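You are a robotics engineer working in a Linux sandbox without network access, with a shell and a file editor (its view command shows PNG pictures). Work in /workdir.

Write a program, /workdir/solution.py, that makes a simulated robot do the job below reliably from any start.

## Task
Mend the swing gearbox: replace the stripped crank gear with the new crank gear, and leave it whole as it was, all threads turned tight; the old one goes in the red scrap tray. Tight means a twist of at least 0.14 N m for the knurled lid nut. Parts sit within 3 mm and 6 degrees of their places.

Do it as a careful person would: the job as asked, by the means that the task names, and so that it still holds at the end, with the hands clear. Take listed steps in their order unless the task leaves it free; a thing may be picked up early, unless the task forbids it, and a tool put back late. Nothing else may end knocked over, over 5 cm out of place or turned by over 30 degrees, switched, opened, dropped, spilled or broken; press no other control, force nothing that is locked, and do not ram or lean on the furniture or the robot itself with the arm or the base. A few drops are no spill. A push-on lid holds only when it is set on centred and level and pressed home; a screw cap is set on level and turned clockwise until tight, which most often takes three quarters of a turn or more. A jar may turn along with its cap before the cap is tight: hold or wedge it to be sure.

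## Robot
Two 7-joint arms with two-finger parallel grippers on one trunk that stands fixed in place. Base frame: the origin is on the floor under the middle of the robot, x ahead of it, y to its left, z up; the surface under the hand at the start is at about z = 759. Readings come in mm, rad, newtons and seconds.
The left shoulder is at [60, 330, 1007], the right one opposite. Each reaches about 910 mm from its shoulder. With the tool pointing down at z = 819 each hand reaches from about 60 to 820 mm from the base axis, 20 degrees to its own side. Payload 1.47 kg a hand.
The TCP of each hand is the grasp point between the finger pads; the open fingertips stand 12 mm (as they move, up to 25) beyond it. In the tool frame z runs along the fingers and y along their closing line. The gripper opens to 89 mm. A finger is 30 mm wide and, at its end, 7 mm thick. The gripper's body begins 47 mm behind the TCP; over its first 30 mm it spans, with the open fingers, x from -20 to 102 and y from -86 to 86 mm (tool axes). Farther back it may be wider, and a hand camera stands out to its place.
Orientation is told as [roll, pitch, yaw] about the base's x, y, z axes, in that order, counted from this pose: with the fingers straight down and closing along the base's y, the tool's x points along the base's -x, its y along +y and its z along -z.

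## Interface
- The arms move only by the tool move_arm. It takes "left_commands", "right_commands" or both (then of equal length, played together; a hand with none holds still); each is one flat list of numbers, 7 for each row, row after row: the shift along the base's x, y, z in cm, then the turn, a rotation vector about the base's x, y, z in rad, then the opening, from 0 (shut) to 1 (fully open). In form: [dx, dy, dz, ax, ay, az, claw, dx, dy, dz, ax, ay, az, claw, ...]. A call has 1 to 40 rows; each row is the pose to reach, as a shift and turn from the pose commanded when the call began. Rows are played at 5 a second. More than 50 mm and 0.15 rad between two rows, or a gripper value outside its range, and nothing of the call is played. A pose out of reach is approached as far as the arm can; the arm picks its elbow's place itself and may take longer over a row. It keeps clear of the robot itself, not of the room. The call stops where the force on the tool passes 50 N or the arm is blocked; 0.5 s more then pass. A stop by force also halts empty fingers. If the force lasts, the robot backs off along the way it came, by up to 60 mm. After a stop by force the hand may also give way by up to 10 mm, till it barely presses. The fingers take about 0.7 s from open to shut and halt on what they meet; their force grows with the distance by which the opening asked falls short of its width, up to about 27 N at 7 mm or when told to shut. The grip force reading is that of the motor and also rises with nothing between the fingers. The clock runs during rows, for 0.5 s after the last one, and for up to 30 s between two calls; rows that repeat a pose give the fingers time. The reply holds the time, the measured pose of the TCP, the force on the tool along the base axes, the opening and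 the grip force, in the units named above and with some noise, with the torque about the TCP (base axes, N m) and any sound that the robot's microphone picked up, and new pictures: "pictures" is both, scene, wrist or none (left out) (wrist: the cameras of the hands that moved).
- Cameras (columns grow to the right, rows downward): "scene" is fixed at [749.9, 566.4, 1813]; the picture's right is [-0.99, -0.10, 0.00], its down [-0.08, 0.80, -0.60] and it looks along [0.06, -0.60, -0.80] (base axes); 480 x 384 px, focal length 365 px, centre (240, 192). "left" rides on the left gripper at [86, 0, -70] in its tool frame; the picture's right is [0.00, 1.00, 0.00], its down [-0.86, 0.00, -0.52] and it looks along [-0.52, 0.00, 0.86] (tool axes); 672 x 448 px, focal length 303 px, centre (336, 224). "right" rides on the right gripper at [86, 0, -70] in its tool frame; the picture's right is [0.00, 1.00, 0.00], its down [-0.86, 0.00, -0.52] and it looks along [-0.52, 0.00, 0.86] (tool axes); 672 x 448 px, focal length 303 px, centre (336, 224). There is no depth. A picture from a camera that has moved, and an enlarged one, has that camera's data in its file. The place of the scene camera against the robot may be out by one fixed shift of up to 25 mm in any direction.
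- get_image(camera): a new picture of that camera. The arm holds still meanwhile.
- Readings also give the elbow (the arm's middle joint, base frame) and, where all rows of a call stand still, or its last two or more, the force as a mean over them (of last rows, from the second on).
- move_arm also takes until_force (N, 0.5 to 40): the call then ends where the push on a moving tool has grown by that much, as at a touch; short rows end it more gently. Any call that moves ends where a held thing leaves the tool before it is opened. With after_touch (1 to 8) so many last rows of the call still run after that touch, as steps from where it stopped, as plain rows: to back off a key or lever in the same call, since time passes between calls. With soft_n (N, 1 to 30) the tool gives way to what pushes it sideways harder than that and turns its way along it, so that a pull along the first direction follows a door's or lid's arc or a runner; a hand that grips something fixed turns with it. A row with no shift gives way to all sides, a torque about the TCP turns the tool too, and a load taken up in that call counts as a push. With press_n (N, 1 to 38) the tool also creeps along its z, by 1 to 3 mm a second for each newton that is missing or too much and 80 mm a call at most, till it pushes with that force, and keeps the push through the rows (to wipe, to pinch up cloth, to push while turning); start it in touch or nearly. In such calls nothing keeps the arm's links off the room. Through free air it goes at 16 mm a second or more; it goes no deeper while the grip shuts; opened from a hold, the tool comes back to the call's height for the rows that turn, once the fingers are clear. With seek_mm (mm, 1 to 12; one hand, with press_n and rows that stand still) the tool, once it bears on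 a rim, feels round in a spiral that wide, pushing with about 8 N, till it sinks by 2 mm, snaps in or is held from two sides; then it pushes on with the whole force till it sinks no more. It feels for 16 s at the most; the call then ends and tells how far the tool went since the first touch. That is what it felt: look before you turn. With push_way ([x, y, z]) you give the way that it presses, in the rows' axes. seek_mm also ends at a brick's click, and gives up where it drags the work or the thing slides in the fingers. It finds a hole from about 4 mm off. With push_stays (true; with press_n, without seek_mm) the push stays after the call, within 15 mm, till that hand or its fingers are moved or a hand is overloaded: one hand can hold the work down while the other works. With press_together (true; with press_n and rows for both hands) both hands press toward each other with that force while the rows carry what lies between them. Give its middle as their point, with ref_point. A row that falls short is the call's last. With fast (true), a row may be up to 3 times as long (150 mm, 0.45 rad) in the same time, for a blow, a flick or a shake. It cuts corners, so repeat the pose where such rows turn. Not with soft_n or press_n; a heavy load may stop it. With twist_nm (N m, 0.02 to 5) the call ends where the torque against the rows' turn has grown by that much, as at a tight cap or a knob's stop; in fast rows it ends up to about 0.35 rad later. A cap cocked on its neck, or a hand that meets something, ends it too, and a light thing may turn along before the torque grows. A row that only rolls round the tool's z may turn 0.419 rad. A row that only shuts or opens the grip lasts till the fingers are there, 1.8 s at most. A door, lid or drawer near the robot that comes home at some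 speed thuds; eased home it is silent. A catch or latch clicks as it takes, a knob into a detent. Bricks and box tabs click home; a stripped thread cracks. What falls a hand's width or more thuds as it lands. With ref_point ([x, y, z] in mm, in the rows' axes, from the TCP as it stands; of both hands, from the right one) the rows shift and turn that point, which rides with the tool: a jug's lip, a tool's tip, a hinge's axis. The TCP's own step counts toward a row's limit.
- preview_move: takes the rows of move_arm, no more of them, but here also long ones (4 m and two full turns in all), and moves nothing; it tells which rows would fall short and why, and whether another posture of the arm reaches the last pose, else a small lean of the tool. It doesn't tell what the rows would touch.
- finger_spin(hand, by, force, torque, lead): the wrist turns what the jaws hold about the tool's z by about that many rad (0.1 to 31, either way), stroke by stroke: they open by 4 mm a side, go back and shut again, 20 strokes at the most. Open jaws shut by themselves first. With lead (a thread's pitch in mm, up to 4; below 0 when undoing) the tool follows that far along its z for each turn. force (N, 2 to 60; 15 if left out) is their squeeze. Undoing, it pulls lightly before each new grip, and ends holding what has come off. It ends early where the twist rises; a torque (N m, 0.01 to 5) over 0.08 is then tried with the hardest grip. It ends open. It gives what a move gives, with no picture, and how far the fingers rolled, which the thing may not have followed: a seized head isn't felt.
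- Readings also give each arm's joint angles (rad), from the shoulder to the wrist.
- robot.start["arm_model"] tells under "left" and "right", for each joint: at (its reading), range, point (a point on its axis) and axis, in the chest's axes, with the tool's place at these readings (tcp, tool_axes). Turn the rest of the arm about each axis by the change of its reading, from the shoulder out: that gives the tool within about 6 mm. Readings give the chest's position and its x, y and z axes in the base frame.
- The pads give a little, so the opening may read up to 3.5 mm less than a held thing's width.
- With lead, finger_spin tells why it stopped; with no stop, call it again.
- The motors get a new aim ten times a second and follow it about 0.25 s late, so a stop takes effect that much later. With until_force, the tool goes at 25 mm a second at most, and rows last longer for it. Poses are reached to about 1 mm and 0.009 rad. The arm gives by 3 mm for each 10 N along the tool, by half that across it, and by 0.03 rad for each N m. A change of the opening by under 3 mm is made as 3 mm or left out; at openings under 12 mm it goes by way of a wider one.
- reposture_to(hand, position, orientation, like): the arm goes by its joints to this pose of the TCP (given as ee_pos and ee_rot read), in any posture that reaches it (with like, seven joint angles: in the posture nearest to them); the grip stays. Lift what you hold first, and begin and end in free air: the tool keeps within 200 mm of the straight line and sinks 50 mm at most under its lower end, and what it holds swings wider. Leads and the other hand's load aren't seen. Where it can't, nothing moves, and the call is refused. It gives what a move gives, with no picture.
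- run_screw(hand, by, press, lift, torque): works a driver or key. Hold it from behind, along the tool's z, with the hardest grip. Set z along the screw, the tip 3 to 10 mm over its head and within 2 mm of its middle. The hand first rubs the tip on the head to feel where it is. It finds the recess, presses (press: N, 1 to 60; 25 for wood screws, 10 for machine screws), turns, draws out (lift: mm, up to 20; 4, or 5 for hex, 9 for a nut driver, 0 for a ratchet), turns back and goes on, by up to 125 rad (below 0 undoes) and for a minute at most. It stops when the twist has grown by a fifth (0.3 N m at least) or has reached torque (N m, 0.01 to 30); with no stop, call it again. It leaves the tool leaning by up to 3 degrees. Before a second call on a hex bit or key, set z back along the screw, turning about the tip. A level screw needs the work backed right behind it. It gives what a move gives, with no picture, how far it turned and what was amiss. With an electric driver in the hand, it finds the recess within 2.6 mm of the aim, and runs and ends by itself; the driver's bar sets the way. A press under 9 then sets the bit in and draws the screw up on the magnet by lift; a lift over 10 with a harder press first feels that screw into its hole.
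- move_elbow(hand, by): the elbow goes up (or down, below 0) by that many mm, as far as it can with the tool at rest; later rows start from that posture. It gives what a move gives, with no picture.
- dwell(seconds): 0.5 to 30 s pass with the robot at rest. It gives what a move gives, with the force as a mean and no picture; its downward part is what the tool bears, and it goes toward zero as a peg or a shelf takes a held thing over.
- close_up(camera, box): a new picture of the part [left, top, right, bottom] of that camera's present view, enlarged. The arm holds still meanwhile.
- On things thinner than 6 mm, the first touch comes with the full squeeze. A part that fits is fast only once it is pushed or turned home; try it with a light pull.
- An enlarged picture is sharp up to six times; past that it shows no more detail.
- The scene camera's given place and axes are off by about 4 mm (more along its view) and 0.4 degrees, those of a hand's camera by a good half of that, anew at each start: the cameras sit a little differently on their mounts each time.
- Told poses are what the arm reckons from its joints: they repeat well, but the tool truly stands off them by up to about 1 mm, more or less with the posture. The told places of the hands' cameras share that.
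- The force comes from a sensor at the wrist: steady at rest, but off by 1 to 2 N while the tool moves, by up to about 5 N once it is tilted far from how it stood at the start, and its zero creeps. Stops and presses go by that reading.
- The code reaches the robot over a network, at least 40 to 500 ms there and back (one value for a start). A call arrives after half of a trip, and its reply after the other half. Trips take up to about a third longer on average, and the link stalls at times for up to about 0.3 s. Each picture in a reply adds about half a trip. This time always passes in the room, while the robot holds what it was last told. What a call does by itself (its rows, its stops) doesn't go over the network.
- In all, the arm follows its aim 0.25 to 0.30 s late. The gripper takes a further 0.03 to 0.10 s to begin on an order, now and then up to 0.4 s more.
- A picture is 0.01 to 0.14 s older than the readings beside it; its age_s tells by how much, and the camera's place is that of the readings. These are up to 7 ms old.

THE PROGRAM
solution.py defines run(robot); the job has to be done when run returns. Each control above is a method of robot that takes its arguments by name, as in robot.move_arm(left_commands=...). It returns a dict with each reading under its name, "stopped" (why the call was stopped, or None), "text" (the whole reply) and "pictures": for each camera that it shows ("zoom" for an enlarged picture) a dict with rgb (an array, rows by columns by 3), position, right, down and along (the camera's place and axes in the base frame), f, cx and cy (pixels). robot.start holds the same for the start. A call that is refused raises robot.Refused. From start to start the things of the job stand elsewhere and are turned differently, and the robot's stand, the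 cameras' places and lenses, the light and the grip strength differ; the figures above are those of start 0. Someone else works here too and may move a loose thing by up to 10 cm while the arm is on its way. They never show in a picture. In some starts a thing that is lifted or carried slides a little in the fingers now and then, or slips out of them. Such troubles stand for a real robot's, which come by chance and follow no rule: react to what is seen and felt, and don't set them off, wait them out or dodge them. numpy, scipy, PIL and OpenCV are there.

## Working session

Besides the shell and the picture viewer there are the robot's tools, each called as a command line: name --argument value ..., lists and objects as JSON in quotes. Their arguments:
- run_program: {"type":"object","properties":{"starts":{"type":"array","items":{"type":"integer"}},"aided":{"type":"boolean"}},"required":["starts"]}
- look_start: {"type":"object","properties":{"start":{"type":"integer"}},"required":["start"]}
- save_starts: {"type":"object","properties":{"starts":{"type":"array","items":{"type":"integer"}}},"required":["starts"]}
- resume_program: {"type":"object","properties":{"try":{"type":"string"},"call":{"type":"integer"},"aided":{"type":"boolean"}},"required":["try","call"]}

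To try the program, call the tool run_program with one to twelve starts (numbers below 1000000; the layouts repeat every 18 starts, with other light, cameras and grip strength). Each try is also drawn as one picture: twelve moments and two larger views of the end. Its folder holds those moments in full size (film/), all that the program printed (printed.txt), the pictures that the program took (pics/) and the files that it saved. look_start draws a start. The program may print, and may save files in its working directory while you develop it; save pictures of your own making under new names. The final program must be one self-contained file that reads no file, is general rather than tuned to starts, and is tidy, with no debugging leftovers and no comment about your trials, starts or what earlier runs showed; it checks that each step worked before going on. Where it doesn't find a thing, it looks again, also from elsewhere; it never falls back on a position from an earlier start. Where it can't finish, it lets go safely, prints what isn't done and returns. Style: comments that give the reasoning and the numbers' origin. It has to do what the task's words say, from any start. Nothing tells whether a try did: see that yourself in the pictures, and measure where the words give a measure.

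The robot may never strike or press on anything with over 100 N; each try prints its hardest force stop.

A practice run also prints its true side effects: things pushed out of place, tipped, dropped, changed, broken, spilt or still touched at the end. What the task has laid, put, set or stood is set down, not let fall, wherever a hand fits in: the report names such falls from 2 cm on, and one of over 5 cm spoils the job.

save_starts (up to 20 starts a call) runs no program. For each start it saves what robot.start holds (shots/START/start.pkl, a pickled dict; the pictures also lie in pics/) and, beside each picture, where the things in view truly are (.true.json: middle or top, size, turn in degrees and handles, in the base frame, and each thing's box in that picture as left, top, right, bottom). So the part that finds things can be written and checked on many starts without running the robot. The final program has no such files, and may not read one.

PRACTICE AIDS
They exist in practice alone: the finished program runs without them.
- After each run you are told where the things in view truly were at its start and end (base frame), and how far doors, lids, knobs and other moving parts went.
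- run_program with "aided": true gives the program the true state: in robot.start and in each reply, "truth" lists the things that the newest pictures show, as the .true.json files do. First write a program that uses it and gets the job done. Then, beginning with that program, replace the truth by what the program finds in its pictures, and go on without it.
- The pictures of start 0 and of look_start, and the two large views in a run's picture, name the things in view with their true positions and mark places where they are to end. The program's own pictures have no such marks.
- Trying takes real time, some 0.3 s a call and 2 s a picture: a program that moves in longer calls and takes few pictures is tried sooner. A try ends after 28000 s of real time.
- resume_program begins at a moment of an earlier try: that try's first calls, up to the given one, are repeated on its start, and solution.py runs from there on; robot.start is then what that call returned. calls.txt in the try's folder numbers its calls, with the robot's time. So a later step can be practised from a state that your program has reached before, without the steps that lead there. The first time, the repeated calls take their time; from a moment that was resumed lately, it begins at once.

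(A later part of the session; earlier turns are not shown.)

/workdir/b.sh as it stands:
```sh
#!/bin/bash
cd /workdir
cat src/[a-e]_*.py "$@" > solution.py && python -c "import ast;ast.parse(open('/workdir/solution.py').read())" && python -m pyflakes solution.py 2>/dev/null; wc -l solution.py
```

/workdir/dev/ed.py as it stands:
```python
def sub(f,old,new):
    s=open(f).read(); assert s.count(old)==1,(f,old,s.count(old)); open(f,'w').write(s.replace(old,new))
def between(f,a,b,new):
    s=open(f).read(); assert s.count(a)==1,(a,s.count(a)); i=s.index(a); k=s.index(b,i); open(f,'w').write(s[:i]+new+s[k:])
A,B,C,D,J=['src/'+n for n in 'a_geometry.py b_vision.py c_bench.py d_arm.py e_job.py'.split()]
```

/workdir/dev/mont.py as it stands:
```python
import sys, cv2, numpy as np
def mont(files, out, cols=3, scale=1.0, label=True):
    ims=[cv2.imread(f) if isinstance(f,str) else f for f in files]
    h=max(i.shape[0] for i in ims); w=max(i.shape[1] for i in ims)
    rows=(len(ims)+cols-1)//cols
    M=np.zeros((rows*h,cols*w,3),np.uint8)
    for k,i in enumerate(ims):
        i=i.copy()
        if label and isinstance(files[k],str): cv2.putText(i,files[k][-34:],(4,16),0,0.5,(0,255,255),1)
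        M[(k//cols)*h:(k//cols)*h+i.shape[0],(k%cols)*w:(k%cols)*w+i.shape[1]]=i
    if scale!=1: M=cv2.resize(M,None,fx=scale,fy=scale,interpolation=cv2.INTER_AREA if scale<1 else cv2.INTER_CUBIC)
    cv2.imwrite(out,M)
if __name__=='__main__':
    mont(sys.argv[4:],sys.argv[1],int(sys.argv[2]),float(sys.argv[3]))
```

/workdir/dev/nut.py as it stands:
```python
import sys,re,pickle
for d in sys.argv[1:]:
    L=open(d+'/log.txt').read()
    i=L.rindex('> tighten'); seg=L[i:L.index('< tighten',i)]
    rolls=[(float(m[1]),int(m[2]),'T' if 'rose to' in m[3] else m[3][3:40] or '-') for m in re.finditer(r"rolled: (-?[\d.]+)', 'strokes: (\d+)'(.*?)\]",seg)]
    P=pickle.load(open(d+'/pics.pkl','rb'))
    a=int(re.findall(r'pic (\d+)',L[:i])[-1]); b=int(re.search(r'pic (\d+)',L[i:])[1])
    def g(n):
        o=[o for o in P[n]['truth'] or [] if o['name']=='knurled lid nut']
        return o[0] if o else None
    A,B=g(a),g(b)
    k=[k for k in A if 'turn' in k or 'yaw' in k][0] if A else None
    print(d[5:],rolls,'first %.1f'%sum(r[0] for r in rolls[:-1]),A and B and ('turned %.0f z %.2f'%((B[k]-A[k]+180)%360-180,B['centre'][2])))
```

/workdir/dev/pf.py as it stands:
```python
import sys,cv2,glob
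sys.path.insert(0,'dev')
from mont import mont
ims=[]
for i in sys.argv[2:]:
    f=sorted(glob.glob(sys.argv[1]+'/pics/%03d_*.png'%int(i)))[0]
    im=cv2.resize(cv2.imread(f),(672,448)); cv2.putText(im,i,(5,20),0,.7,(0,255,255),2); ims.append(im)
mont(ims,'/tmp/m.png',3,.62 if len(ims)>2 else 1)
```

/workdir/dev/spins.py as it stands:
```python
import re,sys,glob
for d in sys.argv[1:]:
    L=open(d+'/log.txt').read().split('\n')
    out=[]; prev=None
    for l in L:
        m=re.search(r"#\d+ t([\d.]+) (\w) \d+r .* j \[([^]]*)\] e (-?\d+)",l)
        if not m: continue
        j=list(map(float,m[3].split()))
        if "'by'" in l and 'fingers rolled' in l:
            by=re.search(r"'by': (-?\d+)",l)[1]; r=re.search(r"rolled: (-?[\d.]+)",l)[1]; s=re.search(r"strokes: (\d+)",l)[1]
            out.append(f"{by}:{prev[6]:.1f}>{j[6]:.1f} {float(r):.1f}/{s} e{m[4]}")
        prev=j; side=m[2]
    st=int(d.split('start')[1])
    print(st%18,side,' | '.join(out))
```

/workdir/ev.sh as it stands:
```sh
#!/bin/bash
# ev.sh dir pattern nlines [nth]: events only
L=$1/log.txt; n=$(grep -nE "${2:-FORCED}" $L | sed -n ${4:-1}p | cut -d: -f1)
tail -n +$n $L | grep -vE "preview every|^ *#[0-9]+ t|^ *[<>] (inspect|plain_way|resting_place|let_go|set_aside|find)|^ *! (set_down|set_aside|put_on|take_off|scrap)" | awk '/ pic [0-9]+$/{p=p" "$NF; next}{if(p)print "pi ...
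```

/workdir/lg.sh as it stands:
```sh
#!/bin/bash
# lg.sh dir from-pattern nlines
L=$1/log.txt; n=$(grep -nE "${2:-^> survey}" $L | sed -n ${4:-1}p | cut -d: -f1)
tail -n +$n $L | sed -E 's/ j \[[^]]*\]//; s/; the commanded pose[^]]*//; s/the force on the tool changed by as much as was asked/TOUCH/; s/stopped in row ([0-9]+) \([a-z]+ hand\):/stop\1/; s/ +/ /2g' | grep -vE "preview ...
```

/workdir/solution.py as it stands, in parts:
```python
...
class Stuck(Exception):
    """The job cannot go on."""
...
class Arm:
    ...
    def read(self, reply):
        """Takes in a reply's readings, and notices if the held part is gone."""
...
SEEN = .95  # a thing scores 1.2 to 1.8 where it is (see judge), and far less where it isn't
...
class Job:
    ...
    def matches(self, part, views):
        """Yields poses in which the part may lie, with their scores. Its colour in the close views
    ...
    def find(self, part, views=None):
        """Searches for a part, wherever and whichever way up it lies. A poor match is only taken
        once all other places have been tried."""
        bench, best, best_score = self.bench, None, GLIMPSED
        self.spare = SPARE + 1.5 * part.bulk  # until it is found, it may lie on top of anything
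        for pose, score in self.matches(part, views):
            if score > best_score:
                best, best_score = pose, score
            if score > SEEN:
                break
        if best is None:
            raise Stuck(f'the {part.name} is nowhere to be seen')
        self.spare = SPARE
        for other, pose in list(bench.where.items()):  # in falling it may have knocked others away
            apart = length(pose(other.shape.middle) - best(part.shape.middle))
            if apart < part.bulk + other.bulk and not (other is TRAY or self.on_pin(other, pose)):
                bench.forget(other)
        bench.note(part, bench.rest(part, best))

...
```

run_program --starts '[9021,9004]' --aided true

```text
start 9021: the program ran to its end; ended at 680 s after 249 calls; force stops 0; side effects: none; picture: runs/099_start9021/film.png
truly, at the start (base frame, mm): new crank gear middle [597.0, 90.0, 772.0], turned 138.0 degrees; gearbox lid middle [510.0, -92.0, 823.0], turned -90.0 degrees; knurled lid nut middle [510.0, -55.0, 841.0], turned -90.0 degrees; swing knob middle [508.0, -113.0, 847.0], turned -90.0 degrees; swing scrap top [502.0, 58.0, 763.0], turned 92.0 degrees; red scrap tray middle [502.0, 58.0, 771.0], turned 92.0 degrees
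truly, at the end (base frame, mm): gearbox lid middle [511.0, -93.0, 823.0], turned -90.0 degrees; knurled lid nut middle [510.0, -55.0, 841.0], turned -144.0 degrees; swing knob middle [508.0, -113.0, 847.0], turned -90.0 degrees; stripped crank gear middle [501.0, 57.0, 776.0], turned -90.0 degrees; swing scrap top [502.0, 58.0, 763.0], turned 92.0 degrees
truly, parts that move: press ram slides from 0 (shut) to 44 (open) mm: -0 at the start, -0 to -0 on the way, -0 at the end
The gearbox is mended.
calls 249 clock 679.9 cpu 44

start 9004: the program ran to its end; ended at 651 s after 252 calls; force stops 0; side effects: none; picture: runs/099_start9004/film.png
truly, at the start (base frame, mm): new crank gear middle [519.0, -99.0, 772.0], turned -85.0 degrees; gearbox lid middle [610.0, -142.0, 823.0], turned -90.0 degrees; knurled lid nut middle [610.0, -105.0, 841.0], turned -90.0 degrees; swing knob middle [608.0, -163.0, 847.0], turned -90.0 degrees; swing scrap top [572.0, 39.0, 763.0], turned 8.0 degrees; red scrap tray middle [572.0, 39.0, 771.0], turned 8.0 degrees
truly, at the end (base frame, mm): new crank gear middle [608.0, -136.0, 812.0], turned -87.0 degrees; gearbox lid middle [610.0, -142.0, 823.0], turned -90.0 degrees; knurled lid nut middle [610.0, -105.0, 841.0], turned -119.0 degrees; swing knob middle [608.0, -163.0, 847.0], turned -90.0 degrees; stripped crank gear middle [584.0, 40.0, 776.0], turned -90.0 degrees; swing scrap top [572.0, 39.0, 763.0], turned 8.0 degrees
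truly, parts that move: press ram slides from 0 (shut) to 44 (open) mm: -0 at the start, -0 to -0 on the way, -0 at the end
The gearbox is mended.
calls 252 clock 650.5 cpu 44
```

```bash
cd /workdir && python dev/spins.py runs/099_*; python dev/nut.py runs/099_*; ./lg.sh runs/099_start9021 "take lid nut" 22 | tail -16 | cut -c1-150; grep -h "come off" runs/09[6-9]*/log.txt | sed -E 's/.*<\[ *[-0-9.]+ +[-0-9.]+ +([0-9.]+) *\].*/\1/' | sort -n | tr '\n' ' '
```

```text
4 r -30:-0.1>-2.5 -15.5/6 e228 | -30:-0.2>-2.7 -12.2/5 e224 | 30:-1.1>3.0 20.1/7 e224 | 30:0.2>1.4 5.4/4 e227 | 2:0.1>2.2 2.0/4 e226
3 l -30:0.1>2.8 -15.4/6 e230 | -30:0.2>2.8 -12.2/5 e230 | 30:2.2>-2.8 21.1/7 e210 | 30:-0.2>-0.6 4.3/4 e227 | 2:-0.6>-0.7 0.0/2 e227
099_start9004 [(20.071, 7, '-'), (5.393, 4, 'T'), (2.007, 4, '-')] first 25.5 turned -30 z 841.00
099_start9021 [(21.118, 7, '-'), (4.311, 4, 'T'), (0.017, 2, 'T')] first 25.4 turned -25 z 841.00
  #57 t128.2 l 4r <[508.8 -53.7 893.5] yaw -90 lean 0> F [ 0. 0.3 -0.3] w 36.4 e 238 
  #58 t131.4 l 12r <[509.6 -53.5 863. ] yaw -90 lean 0> F [-0.1 0.5 0.3] w 36.4 e 231 {'until_force': 5} 
  #59 t135.7 l 17r <[509.8 -53.5 863.1] yaw 142 lean 0> F [-0.2 0.3 -0.3] w 36.4 e 229 
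  #60 t203.9 l 0r <[509.9 -55.4 864.7] yaw -59 lean 1> F [ 0.1 0.2 -0.2] w 33.6 e 230 {'by': -30, 'lead': -0.8, 'force': 60} ['fingers rolled: -15.359
  #61 t209.0 l 21r <[510.2 -55.6 865.1] yaw 144 lean 1> F [ 0.3 0.2 -0.3] w 33.6 e 229 
  #62 t261.0 l 0r <[510. -54.9 871.3] yaw -57 lean 0> F [ 0.1 0. -0.6] w 22.0 e 230 {'by': -30, 'lead': -0.8, 'force': 60} ['fingers rolled: -12.217',
  #63 t266.0 l 21r <[510.4 -54.9 870.6] yaw 144 lean 0> F [ 0. 0.3 -0.2] w 22.0 e 229 
  #64 t267.4 l 3r <[510.4 -55. 870.8] yaw 144 lean 0> F [ 0. 0.3 -0.3] w 22.0 e 229 
  #65 t269.1 l 4r <[510. -54.6 878.9] yaw 144 lean 0> F [-0.2 0.6 -0.5] w 22.0 e 231 {'until_force': 12} 
 > set_aside 
  > resting_place left lid nut <[ 1. 1.2 32.2] yaw -126 lean 0> [36,21.30] [0. 0. 1.] <[510. -54.6 878.9] yaw 144 lean 0> 
  < resting_place <[587.8 34.6 759.3] hd -105 tilt 0.0> 0.3s 
  > set_down <[587.8 34.6 759.3] hd -105 tilt 0.0> 
   #67 t270.9 l 2r <[510.2 -55.3 884.4] yaw 144 lean 0> F [-0.1 0.2 -0.8] w 22.0 e 232 
   #68 t274.4 l 13r <[588.9 33.5 816.4] yaw 129 lean 1> F [ 0.2 -0.1 -0.8] w 22.0 e 205 
   #69 t277.4 l 13r <[588.9 33.5 790.7] yaw 129 lean 1> F [ 0.2 0. -0.1] w 22.0 e 196 {'until_force': 3} ["stop11 TOUCH]
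869.5 870.2 870.4 870.5 870.6 870.6 870.9 871. 871. 871. 871.1 871.2 871.3 871.3 871.4 871.4 871.5 871.5 871.7 872. 872.1 872.1 872.2 872.2 872.2 872.3 872.7 873.7 874. 
```

run_program --starts '[9026,9027,9028,9029,9030,9031,9032,9033,9034,9035,9036,9037]' --aided true

```text
start 9026: the program ran to its end; ended at 701 s after 243 calls; force stops 0; side effects: none; picture: runs/100_start9026/film.png
truly, at the start (base frame, mm): new crank gear middle [699.0, 95.0, 772.0], turned -138.0 degrees; gearbox lid middle [610.0, -42.0, 823.0], turned -90.0 degrees; knurled lid nut middle [610.0, -5.0, 841.0], turned -90.0 degrees; swing knob middle [608.0, -63.0, 847.0], turned -90.0 degrees; swing scrap top [586.0, 112.0, 763.0], turned 53.0 degrees; red scrap tray middle [586.0, 112.0, 771.0], turned 53.0 degrees
truly, at the end (base frame, mm): gearbox lid middle [610.0, -43.0, 823.0], turned -90.0 degrees; knurled lid nut middle [610.0, -5.0, 841.0], turned -111.0 degrees; swing knob middle [608.0, -63.0, 847.0], turned -90.0 degrees; stripped crank gear middle [589.0, 115.0, 776.0], turned -90.0 degrees; swing scrap top [586.0, 112.0, 763.0], turned 53.0 degrees
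truly, parts that move: press ram slides from 0 (shut) to 44 (open) mm: -0 at the start, -0 to -0 on the way, -0 at the end
The gearbox is mended.
calls 243 clock 700.9 cpu 45

start 9027: the program ran to its end; ended at 630 s after 248 calls; force stops 0; side effects: none; picture: runs/100_start9027/film.png
truly, at the start (base frame, mm): new crank gear middle [589.0, 42.0, 772.0], turned 131.0 degrees; gearbox lid middle [660.0, -92.0, 823.0], turned -90.0 degrees; knurled lid nut middle [660.0, -55.0, 841.0], turned -90.0 degrees; swing knob middle [658.0, -113.0, 847.0], turned -90.0 degrees; swing scrap top [563.0, -89.0, 763.0], turned 180.0 degrees; red scrap tray middle [563.0, -89.0, 771.0], turned 180.0 degrees
truly, at the end (base frame, mm): new crank gear middle [658.0, -86.0, 812.0], turned 131.0 degrees; gearbox lid middle [661.0, -92.0, 823.0], turned -90.0 degrees; knurled lid nut middle [660.0, -55.0, 841.0], turned -114.0 degrees; swing knob middle [658.0, -113.0, 847.0], turned -90.0 degrees; stripped crank gear middle [574.0, -85.0, 776.0], turned -90.0 degrees; swing scrap top [563.0, -89.0, 763.0], turned 180.0 degrees
truly, parts that move: press ram slides from 0 (shut) to 44 (open) mm: -0 at the start, -0 to -0 on the way, -0 at the end
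The gearbox is mended.
calls 248 clock 630.4 cpu 45

start 9028: the program ran to its end; ended at 640 s after 236 calls; force stops 0; side effects: none; picture: runs/100_start9028/film.png
truly, at the start (base frame, mm): new crank gear middle [493.0, 117.0, 772.0], turned 38.0 degrees; gearbox lid middle [567.0, -58.0, 823.0], turned -45.0 degrees; knurled lid nut middle [541.0, -32.0, 841.0], turned -45.0 degrees; swing knob middle [581.0, -74.0, 847.0], turned -45.0 degrees; swing scrap top [422.0, -20.0, 763.0], turned -92.0 degrees; red scrap tray middle [422.0, -20.0, 771.0], turned -92.0 degrees
truly, at the end (base frame, mm): new crank gear middle [562.0, -55.0, 812.0], turned 38.0 degrees; gearbox lid middle [567.0, -57.0, 823.0], turned -46.0 degrees; knurled lid nut middle [541.0, -32.0, 841.0], turned -59.0 degrees; swing knob middle [581.0, -74.0, 847.0], turned -45.0 degrees; stripped crank gear middle [421.0, -9.0, 776.0], turned -45.0 degrees; swing scrap top [422.0, -20.0, 763.0], turned -92.0 degrees; sponge middle [495.0, 566.0, 916.0]; nail brush middle [580.0, 637.0, 917.0], turned -53.0 degrees
truly, parts that move: press ram slides from 0 (shut) to 44 (open) mm: -0 at the start, -0 to -0 on the way, -0 at the end; press lever turns from 0 (shut) to 115 (open) degrees: -0 at the start, -0 to -0 on the way, -0 at the end
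The gearbox is mended.
calls 236 clock 639.5 cpu 45

start 9029: the program ran to its end; ended at 794 s after 282 calls; force stops 0; side effects: none; picture: runs/100_start9029/film.png
truly, at the start (base frame, mm): new crank gear middle [516.0, 151.0, 772.0], turned 71.0 degrees; gearbox lid middle [560.0, -92.0, 823.0], turned -90.0 degrees; knurled lid nut middle [560.0, -55.0, 841.0], turned -90.0 degrees; swing knob middle [558.0, -113.0, 847.0], turned -90.0 degrees; swing scrap top [470.0, -16.0, 763.0], turned -102.0 degrees; red scrap tray middle [470.0, -16.0, 771.0], turned -102.0 degrees
truly, at the end (base frame, mm): new crank gear middle [558.0, -86.0, 812.0], turned 66.0 degrees; gearbox lid middle [560.0, -92.0, 823.0], turned -90.0 degrees; knurled lid nut middle [560.0, -55.0, 841.0], turned -110.0 degrees; swing knob middle [558.0, -113.0, 847.0], turned -90.0 degrees; stripped crank gear middle [474.0, -10.0, 776.0], turned -75.0 degrees; swing scrap top [470.0, -16.0, 763.0], turned -102.0 degrees
truly, parts that move: press ram slides from 0 (shut) to 44 (open) mm: -0 at the start, -0 to -0 on the way, -0 at the end; press lever turns from 0 (shut) to 115 (open) degrees: -0 at the start, -0 to -0 on the way, -0 at the end
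The gearbox is mended.
calls 282 clock 793.9 cpu 123

start 9030: the program ran to its end; ended at 628 s after 241 calls; force stops 0; side effects: none; picture: runs/100_start9030/film.png
truly, at the start (base frame, mm): new crank gear middle [649.0, 28.0, 772.0], turned -41.0 degrees; gearbox lid middle [610.0, -142.0, 823.0], turned -90.0 degrees; knurled lid nut middle [610.0, -105.0, 841.0], turned -90.0 degrees; swing knob middle [608.0, -163.0, 847.0], turned -90.0 degrees; swing scrap top [531.0, -23.0, 763.0], turned 49.0 degrees; red scrap tray middle [531.0, -23.0, 771.0], turned 49.0 degrees
truly, at the end (base frame, mm): new crank gear middle [608.0, -136.0, 812.0], turned -42.0 degrees; gearbox lid middle [611.0, -141.0, 823.0], turned -90.0 degrees; knurled lid nut middle [610.0, -105.0, 841.0], turned -120.0 degrees; swing knob middle [608.0, -163.0, 847.0], turned -90.0 degrees; stripped crank gear middle [536.0, -16.0, 776.0], turned -90.0 degrees; swing scrap top [531.0, -23.0, 763.0], turned 49.0 degrees
truly, parts that move: press ram slides from 0 (shut) to 44 (open) mm: -0 at the start, -0 to -0 on the way, -0 at the end; press lever turns from 0 (shut) to 115 (open) degrees: -0 at the start, -0 to -0 on the way, -0 at the end
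The gearbox is mended.
calls 241 clock 627.9 cpu 45

start 9031: the program ran to its end; ended at 684 s after 249 calls; force stops 0; side effects: none; picture: runs/100_start9031/film.png
truly, at the start (base frame, mm): new crank gear middle [696.0, -96.0, 772.0], turned -96.0 degrees; gearbox lid middle [610.0, -92.0, 823.0], turned -90.0 degrees; knurled lid nut middle [610.0, -55.0, 841.0], turned -90.0 degrees; swing knob middle [608.0, -113.0, 847.0], turned -90.0 degrees; swing scrap top [538.0, 21.0, 763.0], turned 41.0 degrees; red scrap tray middle [538.0, 21.0, 771.0], turned 41.0 degrees
truly, at the end (base frame, mm): new crank gear middle [608.0, -86.0, 812.0], turned -95.0 degrees; gearbox lid middle [610.0, -92.0, 823.0], turned -91.0 degrees; knurled lid nut middle [610.0, -55.0, 841.0], turned -118.0 degrees; swing knob middle [608.0, -113.0, 847.0], turned -89.0 degrees; stripped crank gear middle [549.0, 26.0, 776.0], turned -90.0 degrees; swing scrap top [539.0, 21.0, 763.0], turned 41.0 degrees
truly, parts that move: press ram slides from 0 (shut) to 44 (open) mm: -0 at the start, -0 to -0 on the way, -0 at the end; press lever turns from 0 (shut) to 115 (open) degrees: -0 at the start, -0 to -0 on the way, -0 at the end
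The gearbox is mended.
calls 249 clock 684.2 cpu 45

start 9032: the program ran to its end; ended at 683 s after 268 calls; force stops 0; side effects: none; picture: runs/100_start9032/film.png
truly, at the start (base frame, mm): new crank gear middle [571.0, 67.0, 772.0], turned -12.0 degrees; gearbox lid middle [510.0, -92.0, 823.0], turned -90.0 degrees; knurled lid nut middle [510.0, -55.0, 841.0], turned -90.0 degrees; swing knob middle [508.0, -113.0, 847.0], turned -90.0 degrees; swing scrap top [461.0, 63.0, 763.0], turned -78.0 degrees; red scrap tray middle [461.0, 63.0, 771.0], turned -78.0 degrees
truly, at the end (base frame, mm): gearbox lid middle [510.0, -92.0, 823.0], turned -90.0 degrees; knurled lid nut middle [510.0, -55.0, 841.0], turned -143.0 degrees; swing knob middle [508.0, -113.0, 847.0], turned -81.0 degrees; stripped crank gear middle [460.0, 65.0, 776.0], turned -90.0 degrees; swing scrap top [461.0, 63.0, 763.0], turned -78.0 degrees
truly, parts that move: press ram slides from 0 (shut) to 44 (open) mm: -0 at the start, -0 to -0 on the way, -0 at the end
lift the lid off: it slipped out of the fingers; trying again
The gearbox is mended.
calls 268 clock 682.9 cpu 68

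start 9033: the program ran to its end; ended at 666 s after 250 calls; force stops 0; side effects: none; picture: runs/100_start9033/film.png
truly, at the start (base frame, mm): new crank gear middle [689.0, -8.0, 772.0], turned 33.0 degrees; gearbox lid middle [660.0, -92.0, 823.0], turned -90.0 degrees; knurled lid nut middle [660.0, -55.0, 841.0], turned -90.0 degrees; swing knob middle [658.0, -113.0, 847.0], turned -90.0 degrees; swing scrap top [568.0, 112.0, 763.0], turned -70.0 degrees; red scrap tray middle [568.0, 112.0, 771.0], turned -70.0 degrees
truly, at the end (base frame, mm): new crank gear middle [658.0, -86.0, 812.0], turned 33.0 degrees; gearbox lid middle [661.0, -93.0, 823.0], turned -90.0 degrees; knurled lid nut middle [660.0, -55.0, 841.0], turned -117.0 degrees; swing knob middle [658.0, -113.0, 847.0], turned -90.0 degrees; stripped crank gear middle [571.0, 106.0, 776.0], turned -90.0 degrees; swing scrap top [568.0, 112.0, 763.0], turned -70.0 degrees
truly, parts that move: press ram slides from 0 (shut) to 44 (open) mm: -0 at the start, -0 to -0 on the way, -0 at the end
The gearbox is mended.
calls 250 clock 666.3 cpu 46

start 9034: the program ran to its end; ended at 734 s after 249 calls; force stops 0; side effects: none; picture: runs/100_start9034/film.png
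truly, at the start (base frame, mm): new crank gear middle [413.0, -307.0, 772.0], turned -55.0 degrees; gearbox lid middle [510.0, -192.0, 823.0], turned -90.0 degrees; knurled lid nut middle [510.0, -155.0, 841.0], turned -90.0 degrees; swing knob middle [508.0, -213.0, 847.0], turned -90.0 degrees; swing scrap top [605.0, -58.0, 763.0], turned -26.0 degrees; red scrap tray middle [605.0, -58.0, 771.0], turned -26.0 degrees
truly, at the end (base frame, mm): new crank gear middle [508.0, -186.0, 812.0], turned -54.0 degrees; gearbox lid middle [510.0, -192.0, 823.0], turned -90.0 degrees; knurled lid nut middle [510.0, -155.0, 841.0], turned -130.0 degrees; swing knob middle [508.0, -213.0, 847.0], turned -89.0 degrees; stripped crank gear middle [604.0, -59.0, 776.0], turned -90.0 degrees; swing scrap top [605.0, -58.0, 763.0], turned -26.0 degrees
truly, parts that move: press ram slides from 0 (shut) to 44 (open) mm: -0 at the start, -0 to -0 on the way, -0 at the end; press lever turns from 0 (shut) to 115 (open) degrees: -0 at the start, -0 to -0 on the way, -0 at the end
The gearbox is mended.
calls 249 clock 733.5 cpu 46

start 9035: the program ran to its end; ended at 626 s after 245 calls; force stops 0; side effects: none; picture: runs/100_start9035/film.png
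truly, at the start (base frame, mm): new crank gear middle [472.0, -199.0, 772.0], turned -108.0 degrees; gearbox lid middle [560.0, -192.0, 823.0], turned -90.0 degrees; knurled lid nut middle [560.0, -155.0, 841.0], turned -90.0 degrees; swing knob middle [558.0, -213.0, 847.0], turned -90.0 degrees; swing scrap top [532.0, -52.0, 763.0], turned -83.0 degrees; red scrap tray middle [532.0, -52.0, 771.0], turned -83.0 degrees
truly, at the end (base frame, mm): new crank gear middle [558.0, -186.0, 812.0], turned -107.0 degrees; gearbox lid middle [561.0, -191.0, 823.0], turned -90.0 degrees; knurled lid nut middle [560.0, -155.0, 841.0], turned 179.0 degrees; swing knob middle [558.0, -213.0, 847.0], turned -90.0 degrees; stripped crank gear middle [534.0, -62.0, 776.0], turned -90.0 degrees; swing scrap top [532.0, -52.0, 763.0], turned -83.0 degrees
truly, parts that move: press ram slides from 0 (shut) to 44 (open) mm: -0 at the start, -0 to -0 on the way, -0 at the end; press lever turns from 0 (shut) to 115 (open) degrees: -0 at the start, -0 to -0 on the way, -0 at the end
The gearbox is mended.
calls 245 clock 626.3 cpu 45

start 9036: the program ran to its end; ended at 615 s after 246 calls; force stops 0; side effects: none; picture: runs/100_start9036/film.png
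truly, at the start (base frame, mm): new crank gear middle [647.0, 138.0, 772.0], turned 40.0 degrees; gearbox lid middle [610.0, -42.0, 823.0], turned -90.0 degrees; knurled lid nut middle [610.0, -5.0, 841.0], turned -90.0 degrees; swing knob middle [608.0, -63.0, 847.0], turned -90.0 degrees; swing scrap top [505.0, 47.0, 763.0], turned -92.0 degrees; red scrap tray middle [505.0, 47.0, 771.0], turned -92.0 degrees
truly, at the end (base frame, mm): gearbox lid middle [610.0, -42.0, 823.0], turned -90.0 degrees; knurled lid nut middle [610.0, -5.0, 841.0], turned -145.0 degrees; swing knob middle [608.0, -63.0, 847.0], turned -91.0 degrees; stripped crank gear middle [509.0, 39.0, 776.0], turned -90.0 degrees; swing scrap top [505.0, 47.0, 763.0], turned -92.0 degrees
truly, parts that move: press ram slides from 0 (shut) to 44 (open) mm: -0 at the start, -0 to -0 on the way, -0 at the end
The gearbox is mended.
calls 246 clock 615.4 cpu 45

start 9037: the program ran to its end; ended at 599 s after 239 calls; force stops 0; side effects: none; picture: runs/100_start9037/film.png
truly, at the start (base frame, mm): new crank gear middle [674.0, 15.0, 772.0], turned -141.0 degrees; gearbox lid middle [610.0, -142.0, 823.0], turned -90.0 degrees; knurled lid nut middle [610.0, -105.0, 841.0], turned -90.0 degrees; swing knob middle [608.0, -163.0, 847.0], turned -90.0 degrees; swing scrap top [511.0, -113.0, 763.0], turned -101.0 degrees; red scrap tray middle [511.0, -113.0, 771.0], turned -101.0 degrees
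truly, at the end (base frame, mm): new crank gear middle [608.0, -136.0, 812.0], turned -139.0 degrees; gearbox lid middle [611.0, -142.0, 823.0], turned -90.0 degrees; knurled lid nut middle [610.0, -105.0, 841.0], turned -112.0 degrees; swing knob middle [608.0, -163.0, 847.0], turned -90.0 degrees; stripped crank gear middle [515.0, -109.0, 776.0], turned -75.0 degrees; swing scrap top [511.0, -113.0, 763.0], turned -101.0 degrees
truly, parts that move: press ram slides from 0 (shut) to 44 (open) mm: -0 at the start, -0 to -0 on the way, -0 at the end
The gearbox is mended.
calls 239 clock 599.4 cpu 45
```

```bash
cd /workdir && ./ev.sh runs/100_start9029 "> find new crank" 14; python dev/nut.py runs/100_*; python dev/spins.py runs/100_* | grep -E " e[0-9]{1,2}( |$)"; grep -c "no room" runs/100_*/log.txt | grep -v ":0"; ./ev.sh runs/100_start9032 "> take_off lid $" 14
```

```text
pics 6 7 8
recognise new crank gear [518.17 140.15 766.7 ] 0.34 <[517.1 150.6 757.5] hd -101 tilt 1.4> ERR [92.79 19.71 -1.46]
recognise new crank gear [518.17 140.15 766.7 ] 0.34 <[517.1 150.6 757.5] hd -101 tilt 1.4> ERR [92.79 19.71 -1.46]
pics 9 10 11
recognise new crank gear [ 533.17 -246.1 766.7 ] 0.20 <[ 544.4 -233.4 773.5] yaw -88 lean 68> ERR [ 120.22 -376.46 -3.35]
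recognise new crank gear [ 525.67 -231.1 766.7 ] 0.06 <[ 525.7 -249.5 771.8] hd -89 tilt 103.6> ERR [ 101.73 -367.87 -3.25]
pics 12 13 14
recognise new crank gear [544.42 -43.6 766.7 ] 0.32 <[551.9 -48.4 761.1] hd 91 tilt 82.4> ERR [ 127.88 -192.27 -9.15]
recognise new crank gear [574.42 -62.35 841.7 ] 0.20 <[579.6 -71. 835.2] hd -169 tilt 60.4> ERR [ 166.89 -201.88 69.66]
pics 15 16 17 18 19
recognise new crank gear [428.17 121.4 766.7 ] 1.34 <[423.9 130.9 758.7] hd -0 tilt 1.1> ERR [-0.12 -0.38 -0.29]
< survey None 102.3s 
> take_off knob 
> take knob <[ 0. 0. 35.] yaw 0 lean 0> [40,22] 
100_start9026 [(20.944, 7, '-'), (4.154, 4, 'T'), (2.007, 3, '-')] first 25.1 turned -29 z 841.00
100_start9027 [(19.722, 7, '-'), (5.027, 4, 'T'), (0.175, 2, 'T')] first 24.7 turned -28 z 841.00
100_start9028 [(20.769, 7, '-'), (4.485, 4, 'T'), (0.017, 2, 'T')] first 25.3 turned -28 z 841.00
100_start9029 [(20.071, 7, '-'), (5.603, 4, 'T'), (2.007, 3, '-')] first 25.7 turned -27 z 841.00
100_start9030 [(20.071, 7, '-'), (5.393, 4, 'T'), (2.007, 2, '-')] first 25.5 turned -31 z 841.00
100_start9031 [(19.722, 7, '-'), (5.027, 4, 'T'), (0.349, 2, 'T')] first 24.7 turned -28 z 841.00
100_start9032 [(21.118, 7, '-'), (4.328, 4, 'T'), (0.017, 2, 'T')] first 25.4 turned -30 z 841.00
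100_start9033 [(19.722, 7, '-'), (5.044, 4, 'T'), (0.175, 2, 'T')] first 24.8 turned -27 z 841.00
100_start9034 [(19.548, 7, '-'), (5.969, 5, 'T'), (0.017, 2, 'T')] first 25.5 turned -29 z 841.00
100_start9035 [(19.722, 7, '-'), (5.061, 4, 'T'), (0.297, 2, 'T')] first 24.8 turned -26 z 841.00
100_start9036 [(20.944, 7, '-'), (4.608, 4, 'T'), (2.007, 2, '-')] first 25.6 turned -27 z 841.00
100_start9037 [(20.071, 7, '-'), (5.219, 4, 'T'), (0.175, 2, 'T')] first 25.3 turned -26 z 841.00
> take_off lid 
> take lid <[ 0. 0. 26.] yaw 0 lean 0> [72,56] 
pics 11
judge inspect lid 1.62 <[509.5 -92. 814.7] hd -90 tilt 0.0> ERR [-0.47 -0.02 -0.3 ] 
! take Setback('it slipped out of the fingers') 
> take_off lid 
pics 12 13 14 15 16 17
recognise lid [507.08 -94.46 806.7 ] 1.57 <[509.3 -92.7 813. ] hd -91 tilt 0.6> ERR [-0.66 0.25 -2.05]
> take lid <[ 0. 0. 26.] yaw 0 lean 0> [72,56] 
pics 18
judge inspect lid 1.66 <[509.7 -92.6 814.7] hd -91 tilt 0.0> ERR [-0.29 0.36 -0.3 ] 
> set_down <[395.1 -86.3 758.7] hd -90 tilt 0.0> 
< take_off None 22.4s 
> take_off worm wheel 
```

```bash
cd /workdir && cat > /tmp/e.py <<'E'
exec(open('dev/ed.py').read())
sub(J,"""        for pose, score in self.matches(part, views):
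            if score > best_score:
                best, best_score = pose, score
            if score > SEEN:
                break
        if best is None:
            raise Stuck(f'the {part.name} is nowhere to be seen')
""","""        for first_views in (views, None):  # it may have been moved during the first search
            for pose, score in self.matches(part, first_views):
                if score > best_score:
                    best, best_score = pose, score
                if score > SEEN:
                    break
            if best is not None:
                break
        else:
            raise Stuck(f'the {part.name} is nowhere to be seen')
""")
E
python /tmp/e.py; ./b.sh; awk 'length>100' solution.py; grep -n -i -E "truth|open\(|pickle|debug|start [0-9]|trial|hook" solution.py; rm -rf dev/src_v73; cp -r src dev/src_v73; cp solution.py dev/solution_v73.py; md5sum solution.py
```

```text
1910 solution.py
baee3ab174bd1c28478ba9e877b2fdcd  solution.py
```

run_program --starts '[11001]'

```text
start 11001: the program ran to its end; ended at 618 s after 247 calls; force stops 0; side effects: none; picture: runs/101_start11001/film.png
truly, at the start (base frame, mm): new crank gear middle [597.0, 90.0, 772.0], turned 138.0 degrees; gearbox lid middle [510.0, -92.0, 823.0], turned -90.0 degrees; knurled lid nut middle [510.0, -55.0, 841.0], turned -90.0 degrees; swing knob middle [508.0, -113.0, 847.0], turned -90.0 degrees; swing scrap top [502.0, 58.0, 763.0], turned 93.0 degrees; red scrap tray middle [502.0, 58.0, 771.0], turned 93.0 degrees
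truly, at the end (base frame, mm): gearbox lid middle [511.0, -93.0, 823.0], turned -90.0 degrees; knurled lid nut middle [510.0, -55.0, 841.0], turned -150.0 degrees; swing knob middle [508.0, -113.0, 847.0], turned -90.0 degrees; stripped crank gear middle [503.0, 57.0, 776.0], turned -90.0 degrees; swing scrap top [502.0, 58.0, 763.0], turned 93.0 degrees
truly, parts that move: press ram slides from 0 (shut) to 44 (open) mm: -0 at the start, -0 to -0 on the way, -0 at the end
The gearbox is mended.
```

run_program --starts '[11002,11003,11004,11005,11006,11007,11008,11009,11010,11011,11012,11013]'

```text
start 11002: the program ran to its end; ended at 702 s after 281 calls; force stops 0; side effects: none; picture: runs/102_start11002/film.png
truly, at the start (base frame, mm): new crank gear middle [519.0, -99.0, 772.0], turned -85.0 degrees; gearbox lid middle [610.0, -142.0, 823.0], turned -90.0 degrees; knurled lid nut middle [610.0, -105.0, 841.0], turned -90.0 degrees; swing knob middle [608.0, -163.0, 847.0], turned -90.0 degrees; swing scrap top [572.0, 39.0, 763.0], turned 8.0 degrees; red scrap tray middle [572.0, 39.0, 771.0], turned 8.0 degrees
truly, at the end (base frame, mm): new crank gear middle [608.0, -136.0, 812.0], turned -87.0 degrees; gearbox lid middle [611.0, -141.0, 823.0], turned -90.0 degrees; knurled lid nut middle [610.0, -105.0, 841.0], turned -113.0 degrees; swing knob middle [608.0, -163.0, 847.0], turned -90.0 degrees; stripped crank gear middle [572.0, 35.0, 776.0], turned -90.0 degrees; swing scrap top [572.0, 39.0, 763.0], turned 8.0 degrees
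truly, parts that move: press ram slides from 0 (shut) to 44 (open) mm: -0 at the start, -0 to -0 on the way, -0 at the end
fit the new crank gear: the new crank gear is not where it was; trying again
The gearbox is mended.

start 11003: the program ran to its end; ended at 676 s after 255 calls; force stops 0; side effects: none; picture: runs/102_start11003/film.png
truly, at the start (base frame, mm): new crank gear middle [468.0, 399.0, 772.0], turned 22.0 degrees; gearbox lid middle [567.0, 437.0, 823.0], turned -45.0 degrees; knurled lid nut middle [541.0, 463.0, 841.0], turned -45.0 degrees; swing knob middle [580.0, 421.0, 847.0], turned -45.0 degrees; swing scrap top [428.0, 561.0, 763.0], turned 173.0 degrees; red scrap tray middle [428.0, 561.0, 771.0], turned 173.0 degrees
truly, at the end (base frame, mm): gearbox lid middle [568.0, 437.0, 823.0], turned -45.0 degrees; knurled lid nut middle [541.0, 463.0, 841.0], turned -68.0 degrees; swing knob middle [580.0, 421.0, 847.0], turned -61.0 degrees; stripped crank gear middle [440.0, 562.0, 776.0], turned -45.0 degrees; swing scrap top [428.0, 561.0, 763.0], turned 173.0 degrees; red scrap tray middle [428.0, 561.0, 771.0], turned 173.0 degrees
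truly, parts that move: press ram slides from 0 (shut) to 44 (open) mm: -0 at the start, -0 to -0 on the way, -0 at the end; press lever turns from 0 (shut) to 115 (open) degrees: -0 at the start, -0 to -0 on the way, -0 at the end
The gearbox is mended.

start 11004: the program ran to its end; ended at 660 s after 248 calls; force stops 0; side effects: none; picture: runs/102_start11004/film.png
truly, at the start (base frame, mm): new crank gear middle [515.0, 15.0, 772.0], turned -98.0 degrees; gearbox lid middle [610.0, -42.0, 823.0], turned -90.0 degrees; knurled lid nut middle [610.0, -5.0, 841.0], turned -90.0 degrees; swing knob middle [608.0, -63.0, 847.0], turned -90.0 degrees; swing scrap top [604.0, 146.0, 763.0], turned -51.0 degrees; red scrap tray middle [604.0, 146.0, 771.0], turned -51.0 degrees
truly, at the end (base frame, mm): gearbox lid middle [610.0, -43.0, 823.0], turned -91.0 degrees; knurled lid nut middle [610.0, -5.0, 841.0], turned -109.0 degrees; swing knob middle [608.0, -63.0, 847.0], turned -89.0 degrees; stripped crank gear middle [605.0, 148.0, 776.0], turned -90.0 degrees; swing scrap top [604.0, 146.0, 763.0], turned -51.0 degrees
truly, parts that move: press ram slides from 0 (shut) to 44 (open) mm: -0 at the start, -0 to -0 on the way, -0 at the end
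The gearbox is mended.

start 11005: the program ran to its end; ended at 618 s after 240 calls; force stops 0; side effects: none; picture: runs/102_start11005/film.png
truly, at the start (base frame, mm): new crank gear middle [633.0, 100.0, 772.0], turned 24.0 degrees; gearbox lid middle [560.0, -92.0, 823.0], turned -90.0 degrees; knurled lid nut middle [560.0, -55.0, 841.0], turned -90.0 degrees; swing knob middle [558.0, -113.0, 847.0], turned -90.0 degrees; swing scrap top [501.0, 35.0, 763.0], turned -87.0 degrees; red scrap tray middle [501.0, 35.0, 771.0], turned -87.0 degrees
truly, at the end (base frame, mm): gearbox lid middle [560.0, -92.0, 823.0], turned -89.0 degrees; knurled lid nut middle [560.0, -55.0, 841.0], turned -148.0 degrees; swing knob middle [558.0, -113.0, 847.0], turned -91.0 degrees; stripped crank gear middle [502.0, 37.0, 776.0], turned -90.0 degrees; swing scrap top [501.0, 35.0, 763.0], turned -87.0 degrees
truly, parts that move: press ram slides from 0 (shut) to 44 (open) mm: -0 at the start, -0 to -0 on the way, -0 at the end
The gearbox is mended.

start 11006: the program ran to its end; ended at 684 s after 241 calls; force stops 0; side effects: none; picture: runs/102_start11006/film.png
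truly, at the start (base frame, mm): new crank gear middle [699.0, 95.0, 772.0], turned -138.0 degrees; gearbox lid middle [610.0, -42.0, 823.0], turned -90.0 degrees; knurled lid nut middle [610.0, -5.0, 841.0], turned -90.0 degrees; swing knob middle [608.0, -63.0, 847.0], turned -90.0 degrees; swing scrap top [586.0, 112.0, 763.0], turned 53.0 degrees; red scrap tray middle [586.0, 112.0, 771.0], turned 53.0 degrees
truly, at the end (base frame, mm): gearbox lid middle [611.0, -42.0, 823.0], turned -90.0 degrees; knurled lid nut middle [610.0, -5.0, 841.0], turned -92.0 degrees; swing knob middle [608.0, -63.0, 847.0], turned -90.0 degrees; stripped crank gear middle [588.0, 115.0, 776.0], turned -90.0 degrees; swing scrap top [586.0, 112.0, 763.0], turned 53.0 degrees
truly, parts that move: press ram slides from 0 (shut) to 44 (open) mm: -0 at the start, -0 to -0 on the way, -0 at the end
The gearbox is mended.

start 11007: the program ran to its end; ended at 745 s after 258 calls; force stops 0; side effects: none; picture: runs/102_start11007/film.png
truly, at the start (base frame, mm): new crank gear middle [589.0, 42.0, 772.0], turned 131.0 degrees; gearbox lid middle [660.0, -92.0, 823.0], turned -90.0 degrees; knurled lid nut middle [660.0, -55.0, 841.0], turned -90.0 degrees; swing knob middle [658.0, -113.0, 847.0], turned -90.0 degrees; swing scrap top [563.0, -89.0, 763.0], turned 180.0 degrees; red scrap tray middle [563.0, -89.0, 771.0], turned 180.0 degrees
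truly, at the end (base frame, mm): new crank gear middle [658.0, -86.0, 812.0], turned 133.0 degrees; gearbox lid middle [660.0, -91.0, 823.0], turned -89.0 degrees; knurled lid nut middle [660.0, -55.0, 841.0], turned -120.0 degrees; swing knob middle [658.0, -113.0, 847.0], turned -89.0 degrees; stripped crank gear middle [574.0, -86.0, 776.0], turned -90.0 degrees; swing scrap top [563.0, -89.0, 763.0], turned 180.0 degrees
truly, parts that move: press ram slides from 0 (shut) to 44 (open) mm: -0 at the start, -0 to -0 on the way, -0 at the end
The gearbox is mended.

start 11008: the program ran to its end; ended at 598 s after 242 calls; force stops 0; side effects: none; picture: runs/102_start11008/film.png
truly, at the start (base frame, mm): new crank gear middle [493.0, 117.0, 772.0], turned 38.0 degrees; gearbox lid middle [567.0, -58.0, 823.0], turned -45.0 degrees; knurled lid nut middle [541.0, -32.0, 841.0], turned -45.0 degrees; swing knob middle [581.0, -74.0, 847.0], turned -45.0 degrees; swing scrap top [422.0, -20.0, 763.0], turned -92.0 degrees; red scrap tray middle [422.0, -20.0, 771.0], turned -92.0 degrees
truly, at the end (base frame, mm): new crank gear middle [562.0, -55.0, 812.0], turned 38.0 degrees; gearbox lid middle [568.0, -58.0, 823.0], turned -45.0 degrees; knurled lid nut middle [541.0, -32.0, 841.0], turned -79.0 degrees; swing knob middle [581.0, -74.0, 847.0], turned -45.0 degrees; stripped crank gear middle [421.0, -10.0, 776.0], turned -60.0 degrees; swing scrap top [422.0, -20.0, 763.0], turned -92.0 degrees; sponge middle [495.0, 566.0, 916.0]; nail brush middle [580.0, 637.0, 917.0], turned -53.0 degrees
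truly, parts that move: press ram slides from 0 (shut) to 44 (open) mm: -0 at the start, -0 to -0 on the way, -0 at the end
The gearbox is mended.

start 11009: the program ran to its end; ended at 729 s after 253 calls; force stops 0; side effects: none; picture: runs/102_start11009/film.png
truly, at the start (base frame, mm): new crank gear middle [516.0, 151.0, 772.0], turned 71.0 degrees; gearbox lid middle [560.0, -92.0, 823.0], turned -90.0 degrees; knurled lid nut middle [560.0, -55.0, 841.0], turned -90.0 degrees; swing knob middle [558.0, -113.0, 847.0], turned -90.0 degrees; swing scrap top [470.0, -16.0, 763.0], turned -102.0 degrees; red scrap tray middle [470.0, -16.0, 771.0], turned -102.0 degrees
truly, at the end (base frame, mm): new crank gear middle [558.0, -86.0, 812.0], turned 71.0 degrees; gearbox lid middle [560.0, -92.0, 823.0], turned -90.0 degrees; knurled lid nut middle [560.0, -55.0, 841.0], turned -112.0 degrees; swing knob middle [558.0, -113.0, 847.0], turned -90.0 degrees; stripped crank gear middle [475.0, -17.0, 776.0], turned -75.0 degrees; swing scrap top [470.0, -16.0, 763.0], turned -102.0 degrees
truly, parts that move: press ram slides from 0 (shut) to 44 (open) mm: -0 at the start, -0 to -0 on the way, -0 at the end
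The gearbox is mended.

start 11010: the program ran to its end; ended at 685 s after 280 calls; force stops 0; side effects: none; picture: runs/102_start11010/film.png
truly, at the start (base frame, mm): new crank gear middle [649.0, 29.0, 772.0], turned -41.0 degrees; gearbox lid middle [610.0, -142.0, 823.0], turned -90.0 degrees; knurled lid nut middle [610.0, -105.0, 841.0], turned -90.0 degrees; swing knob middle [608.0, -163.0, 847.0], turned -90.0 degrees; swing scrap top [531.0, -22.0, 763.0], turned 49.0 degrees; red scrap tray middle [531.0, -22.0, 771.0], turned 49.0 degrees
truly, at the end (base frame, mm): new crank gear middle [608.0, -136.0, 812.0], turned -42.0 degrees; gearbox lid middle [610.0, -142.0, 823.0], turned -90.0 degrees; knurled lid nut middle [610.0, -105.0, 841.0], turned -119.0 degrees; swing knob middle [608.0, -163.0, 847.0], turned -90.0 degrees; stripped crank gear middle [536.0, -17.0, 776.0], turned -105.0 degrees; swing scrap top [531.0, -22.0, 763.0], turned 49.0 degrees
truly, parts that move: press ram slides from 0 (shut) to 44 (open) mm: -0 at the start, -0 to -0 on the way, -0 at the end; press lever turns from 0 (shut) to 115 (open) degrees: -0 at the start, -0 to -0 on the way, -0 at the end
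lift the lid off: it slipped out of the fingers; trying again
The gearbox is mended.

start 11011: the program ran to its end; ended at 614 s after 243 calls; force stops 0; side effects: none; picture: runs/102_start11011/film.png
truly, at the start (base frame, mm): new crank gear middle [696.0, -96.0, 772.0], turned -96.0 degrees; gearbox lid middle [610.0, -92.0, 823.0], turned -90.0 degrees; knurled lid nut middle [610.0, -55.0, 841.0], turned -90.0 degrees; swing knob middle [608.0, -113.0, 847.0], turned -90.0 degrees; swing scrap top [538.0, 21.0, 763.0], turned 41.0 degrees; red scrap tray middle [538.0, 21.0, 771.0], turned 41.0 degrees
truly, at the end (base frame, mm): gearbox lid middle [611.0, -92.0, 823.0], turned -90.0 degrees; knurled lid nut middle [610.0, -55.0, 841.0], turned -114.0 degrees; swing knob middle [608.0, -113.0, 847.0], turned -96.0 degrees; stripped crank gear middle [548.0, 26.0, 776.0], turned -90.0 degrees; swing scrap top [539.0, 21.0, 763.0], turned 41.0 degrees
truly, parts that move: press ram slides from 0 (shut) to 44 (open) mm: -0 at the start, -0 to -0 on the way, -0 at the end; press lever turns from 0 (shut) to 115 (open) degrees: -0 at the start, -0 to -0 on the way, -0 at the end
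The gearbox is mended.

start 11012: the program ran to its end; ended at 654 s after 253 calls; force stops 0; side effects: none; picture: runs/102_start11012/film.png
truly, at the start (base frame, mm): new crank gear middle [571.0, 67.0, 772.0], turned -12.0 degrees; gearbox lid middle [510.0, -92.0, 823.0], turned -90.0 degrees; knurled lid nut middle [510.0, -55.0, 841.0], turned -90.0 degrees; swing knob middle [508.0, -113.0, 847.0], turned -90.0 degrees; swing scrap top [461.0, 63.0, 763.0], turned -78.0 degrees; red scrap tray middle [461.0, 63.0, 771.0], turned -78.0 degrees
truly, at the end (base frame, mm): new crank gear middle [508.0, -86.0, 812.0], turned 44.0 degrees; gearbox lid middle [511.0, -91.0, 823.0], turned -90.0 degrees; knurled lid nut middle [510.0, -55.0, 841.0], turned -126.0 degrees; swing knob middle [508.0, -113.0, 847.0], turned -91.0 degrees; stripped crank gear middle [461.0, 63.0, 776.0], turned -90.0 degrees; swing scrap top [461.0, 63.0, 763.0], turned -78.0 degrees
truly, parts that move: press ram slides from 0 (shut) to 44 (open) mm: -0 at the start, -0 to -0 on the way, -0 at the end
The gearbox is mended.

start 11013: the program ran to its end; ended at 685 s after 269 calls; force stops 0; side effects: none; picture: runs/102_start11013/film.png
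truly, at the start (base frame, mm): new crank gear middle [689.0, -7.0, 772.0], turned 33.0 degrees; gearbox lid middle [660.0, -92.0, 823.0], turned -90.0 degrees; knurled lid nut middle [660.0, -55.0, 841.0], turned -90.0 degrees; swing knob middle [658.0, -113.0, 847.0], turned -90.0 degrees; swing scrap top [568.0, 112.0, 763.0], turned -70.0 degrees; red scrap tray middle [568.0, 112.0, 771.0], turned -70.0 degrees
truly, at the end (base frame, mm): new crank gear middle [658.0, -86.0, 812.0], turned 33.0 degrees; gearbox lid middle [660.0, -91.0, 823.0], turned -90.0 degrees; knurled lid nut middle [660.0, -55.0, 841.0], turned -126.0 degrees; swing knob middle [658.0, -113.0, 847.0], turned -91.0 degrees; stripped crank gear middle [570.0, 106.0, 776.0], turned -90.0 degrees; swing scrap top [568.0, 112.0, 763.0], turned -70.0 degrees
truly, parts that move: press ram slides from 0 (shut) to 44 (open) mm: -0 at the start, -0 to -0 on the way, -0 at the end
fit the worm wheel: the worm wheel is not where it was; trying again
The gearbox is mended.
```

```bash
cd /workdir && cat > /tmp/v.py <<'E'
import glob,cv2,numpy as np
ds=sorted(glob.glob('runs/101_*')+glob.glob('runs/102_*'))
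tiles=[]
for k in (-12,-3):
  for d in ds:
    fs=sorted(glob.glob(d+'/pics/*.png'))
    im=cv2.resize(cv2.imread(fs[k])[:,130:542],(176,192)); cv2.putText(im,d[-5:],(3,14),0,.5,(0,255,255),2); tiles.append(im)
  tiles.append(np.zeros_like(im))
cv2.imwrite('/tmp/m.png',np.vstack([np.hstack(tiles[i:i+7]) for i in range(0,28,7)]))
E
python /tmp/v.py; python dev/pf.py runs/102_start11010 $(ls runs/102_start11010/pics/*.png | sed -E 's/.*\/0*([0-9]+)_.*/\1/' | sed -n '15,17p;21,22p' | tr '\n' ' ') 2>/dev/null; cp /tmp/m.png /tmp/m2.png; python /tmp/v.py; md5sum solution.py; cmp solution.py runs/102_start11013/solution.py && echo identical
```

```text
baee3ab174bd1c28478ba9e877b2fdcd  solution.py
identical
```

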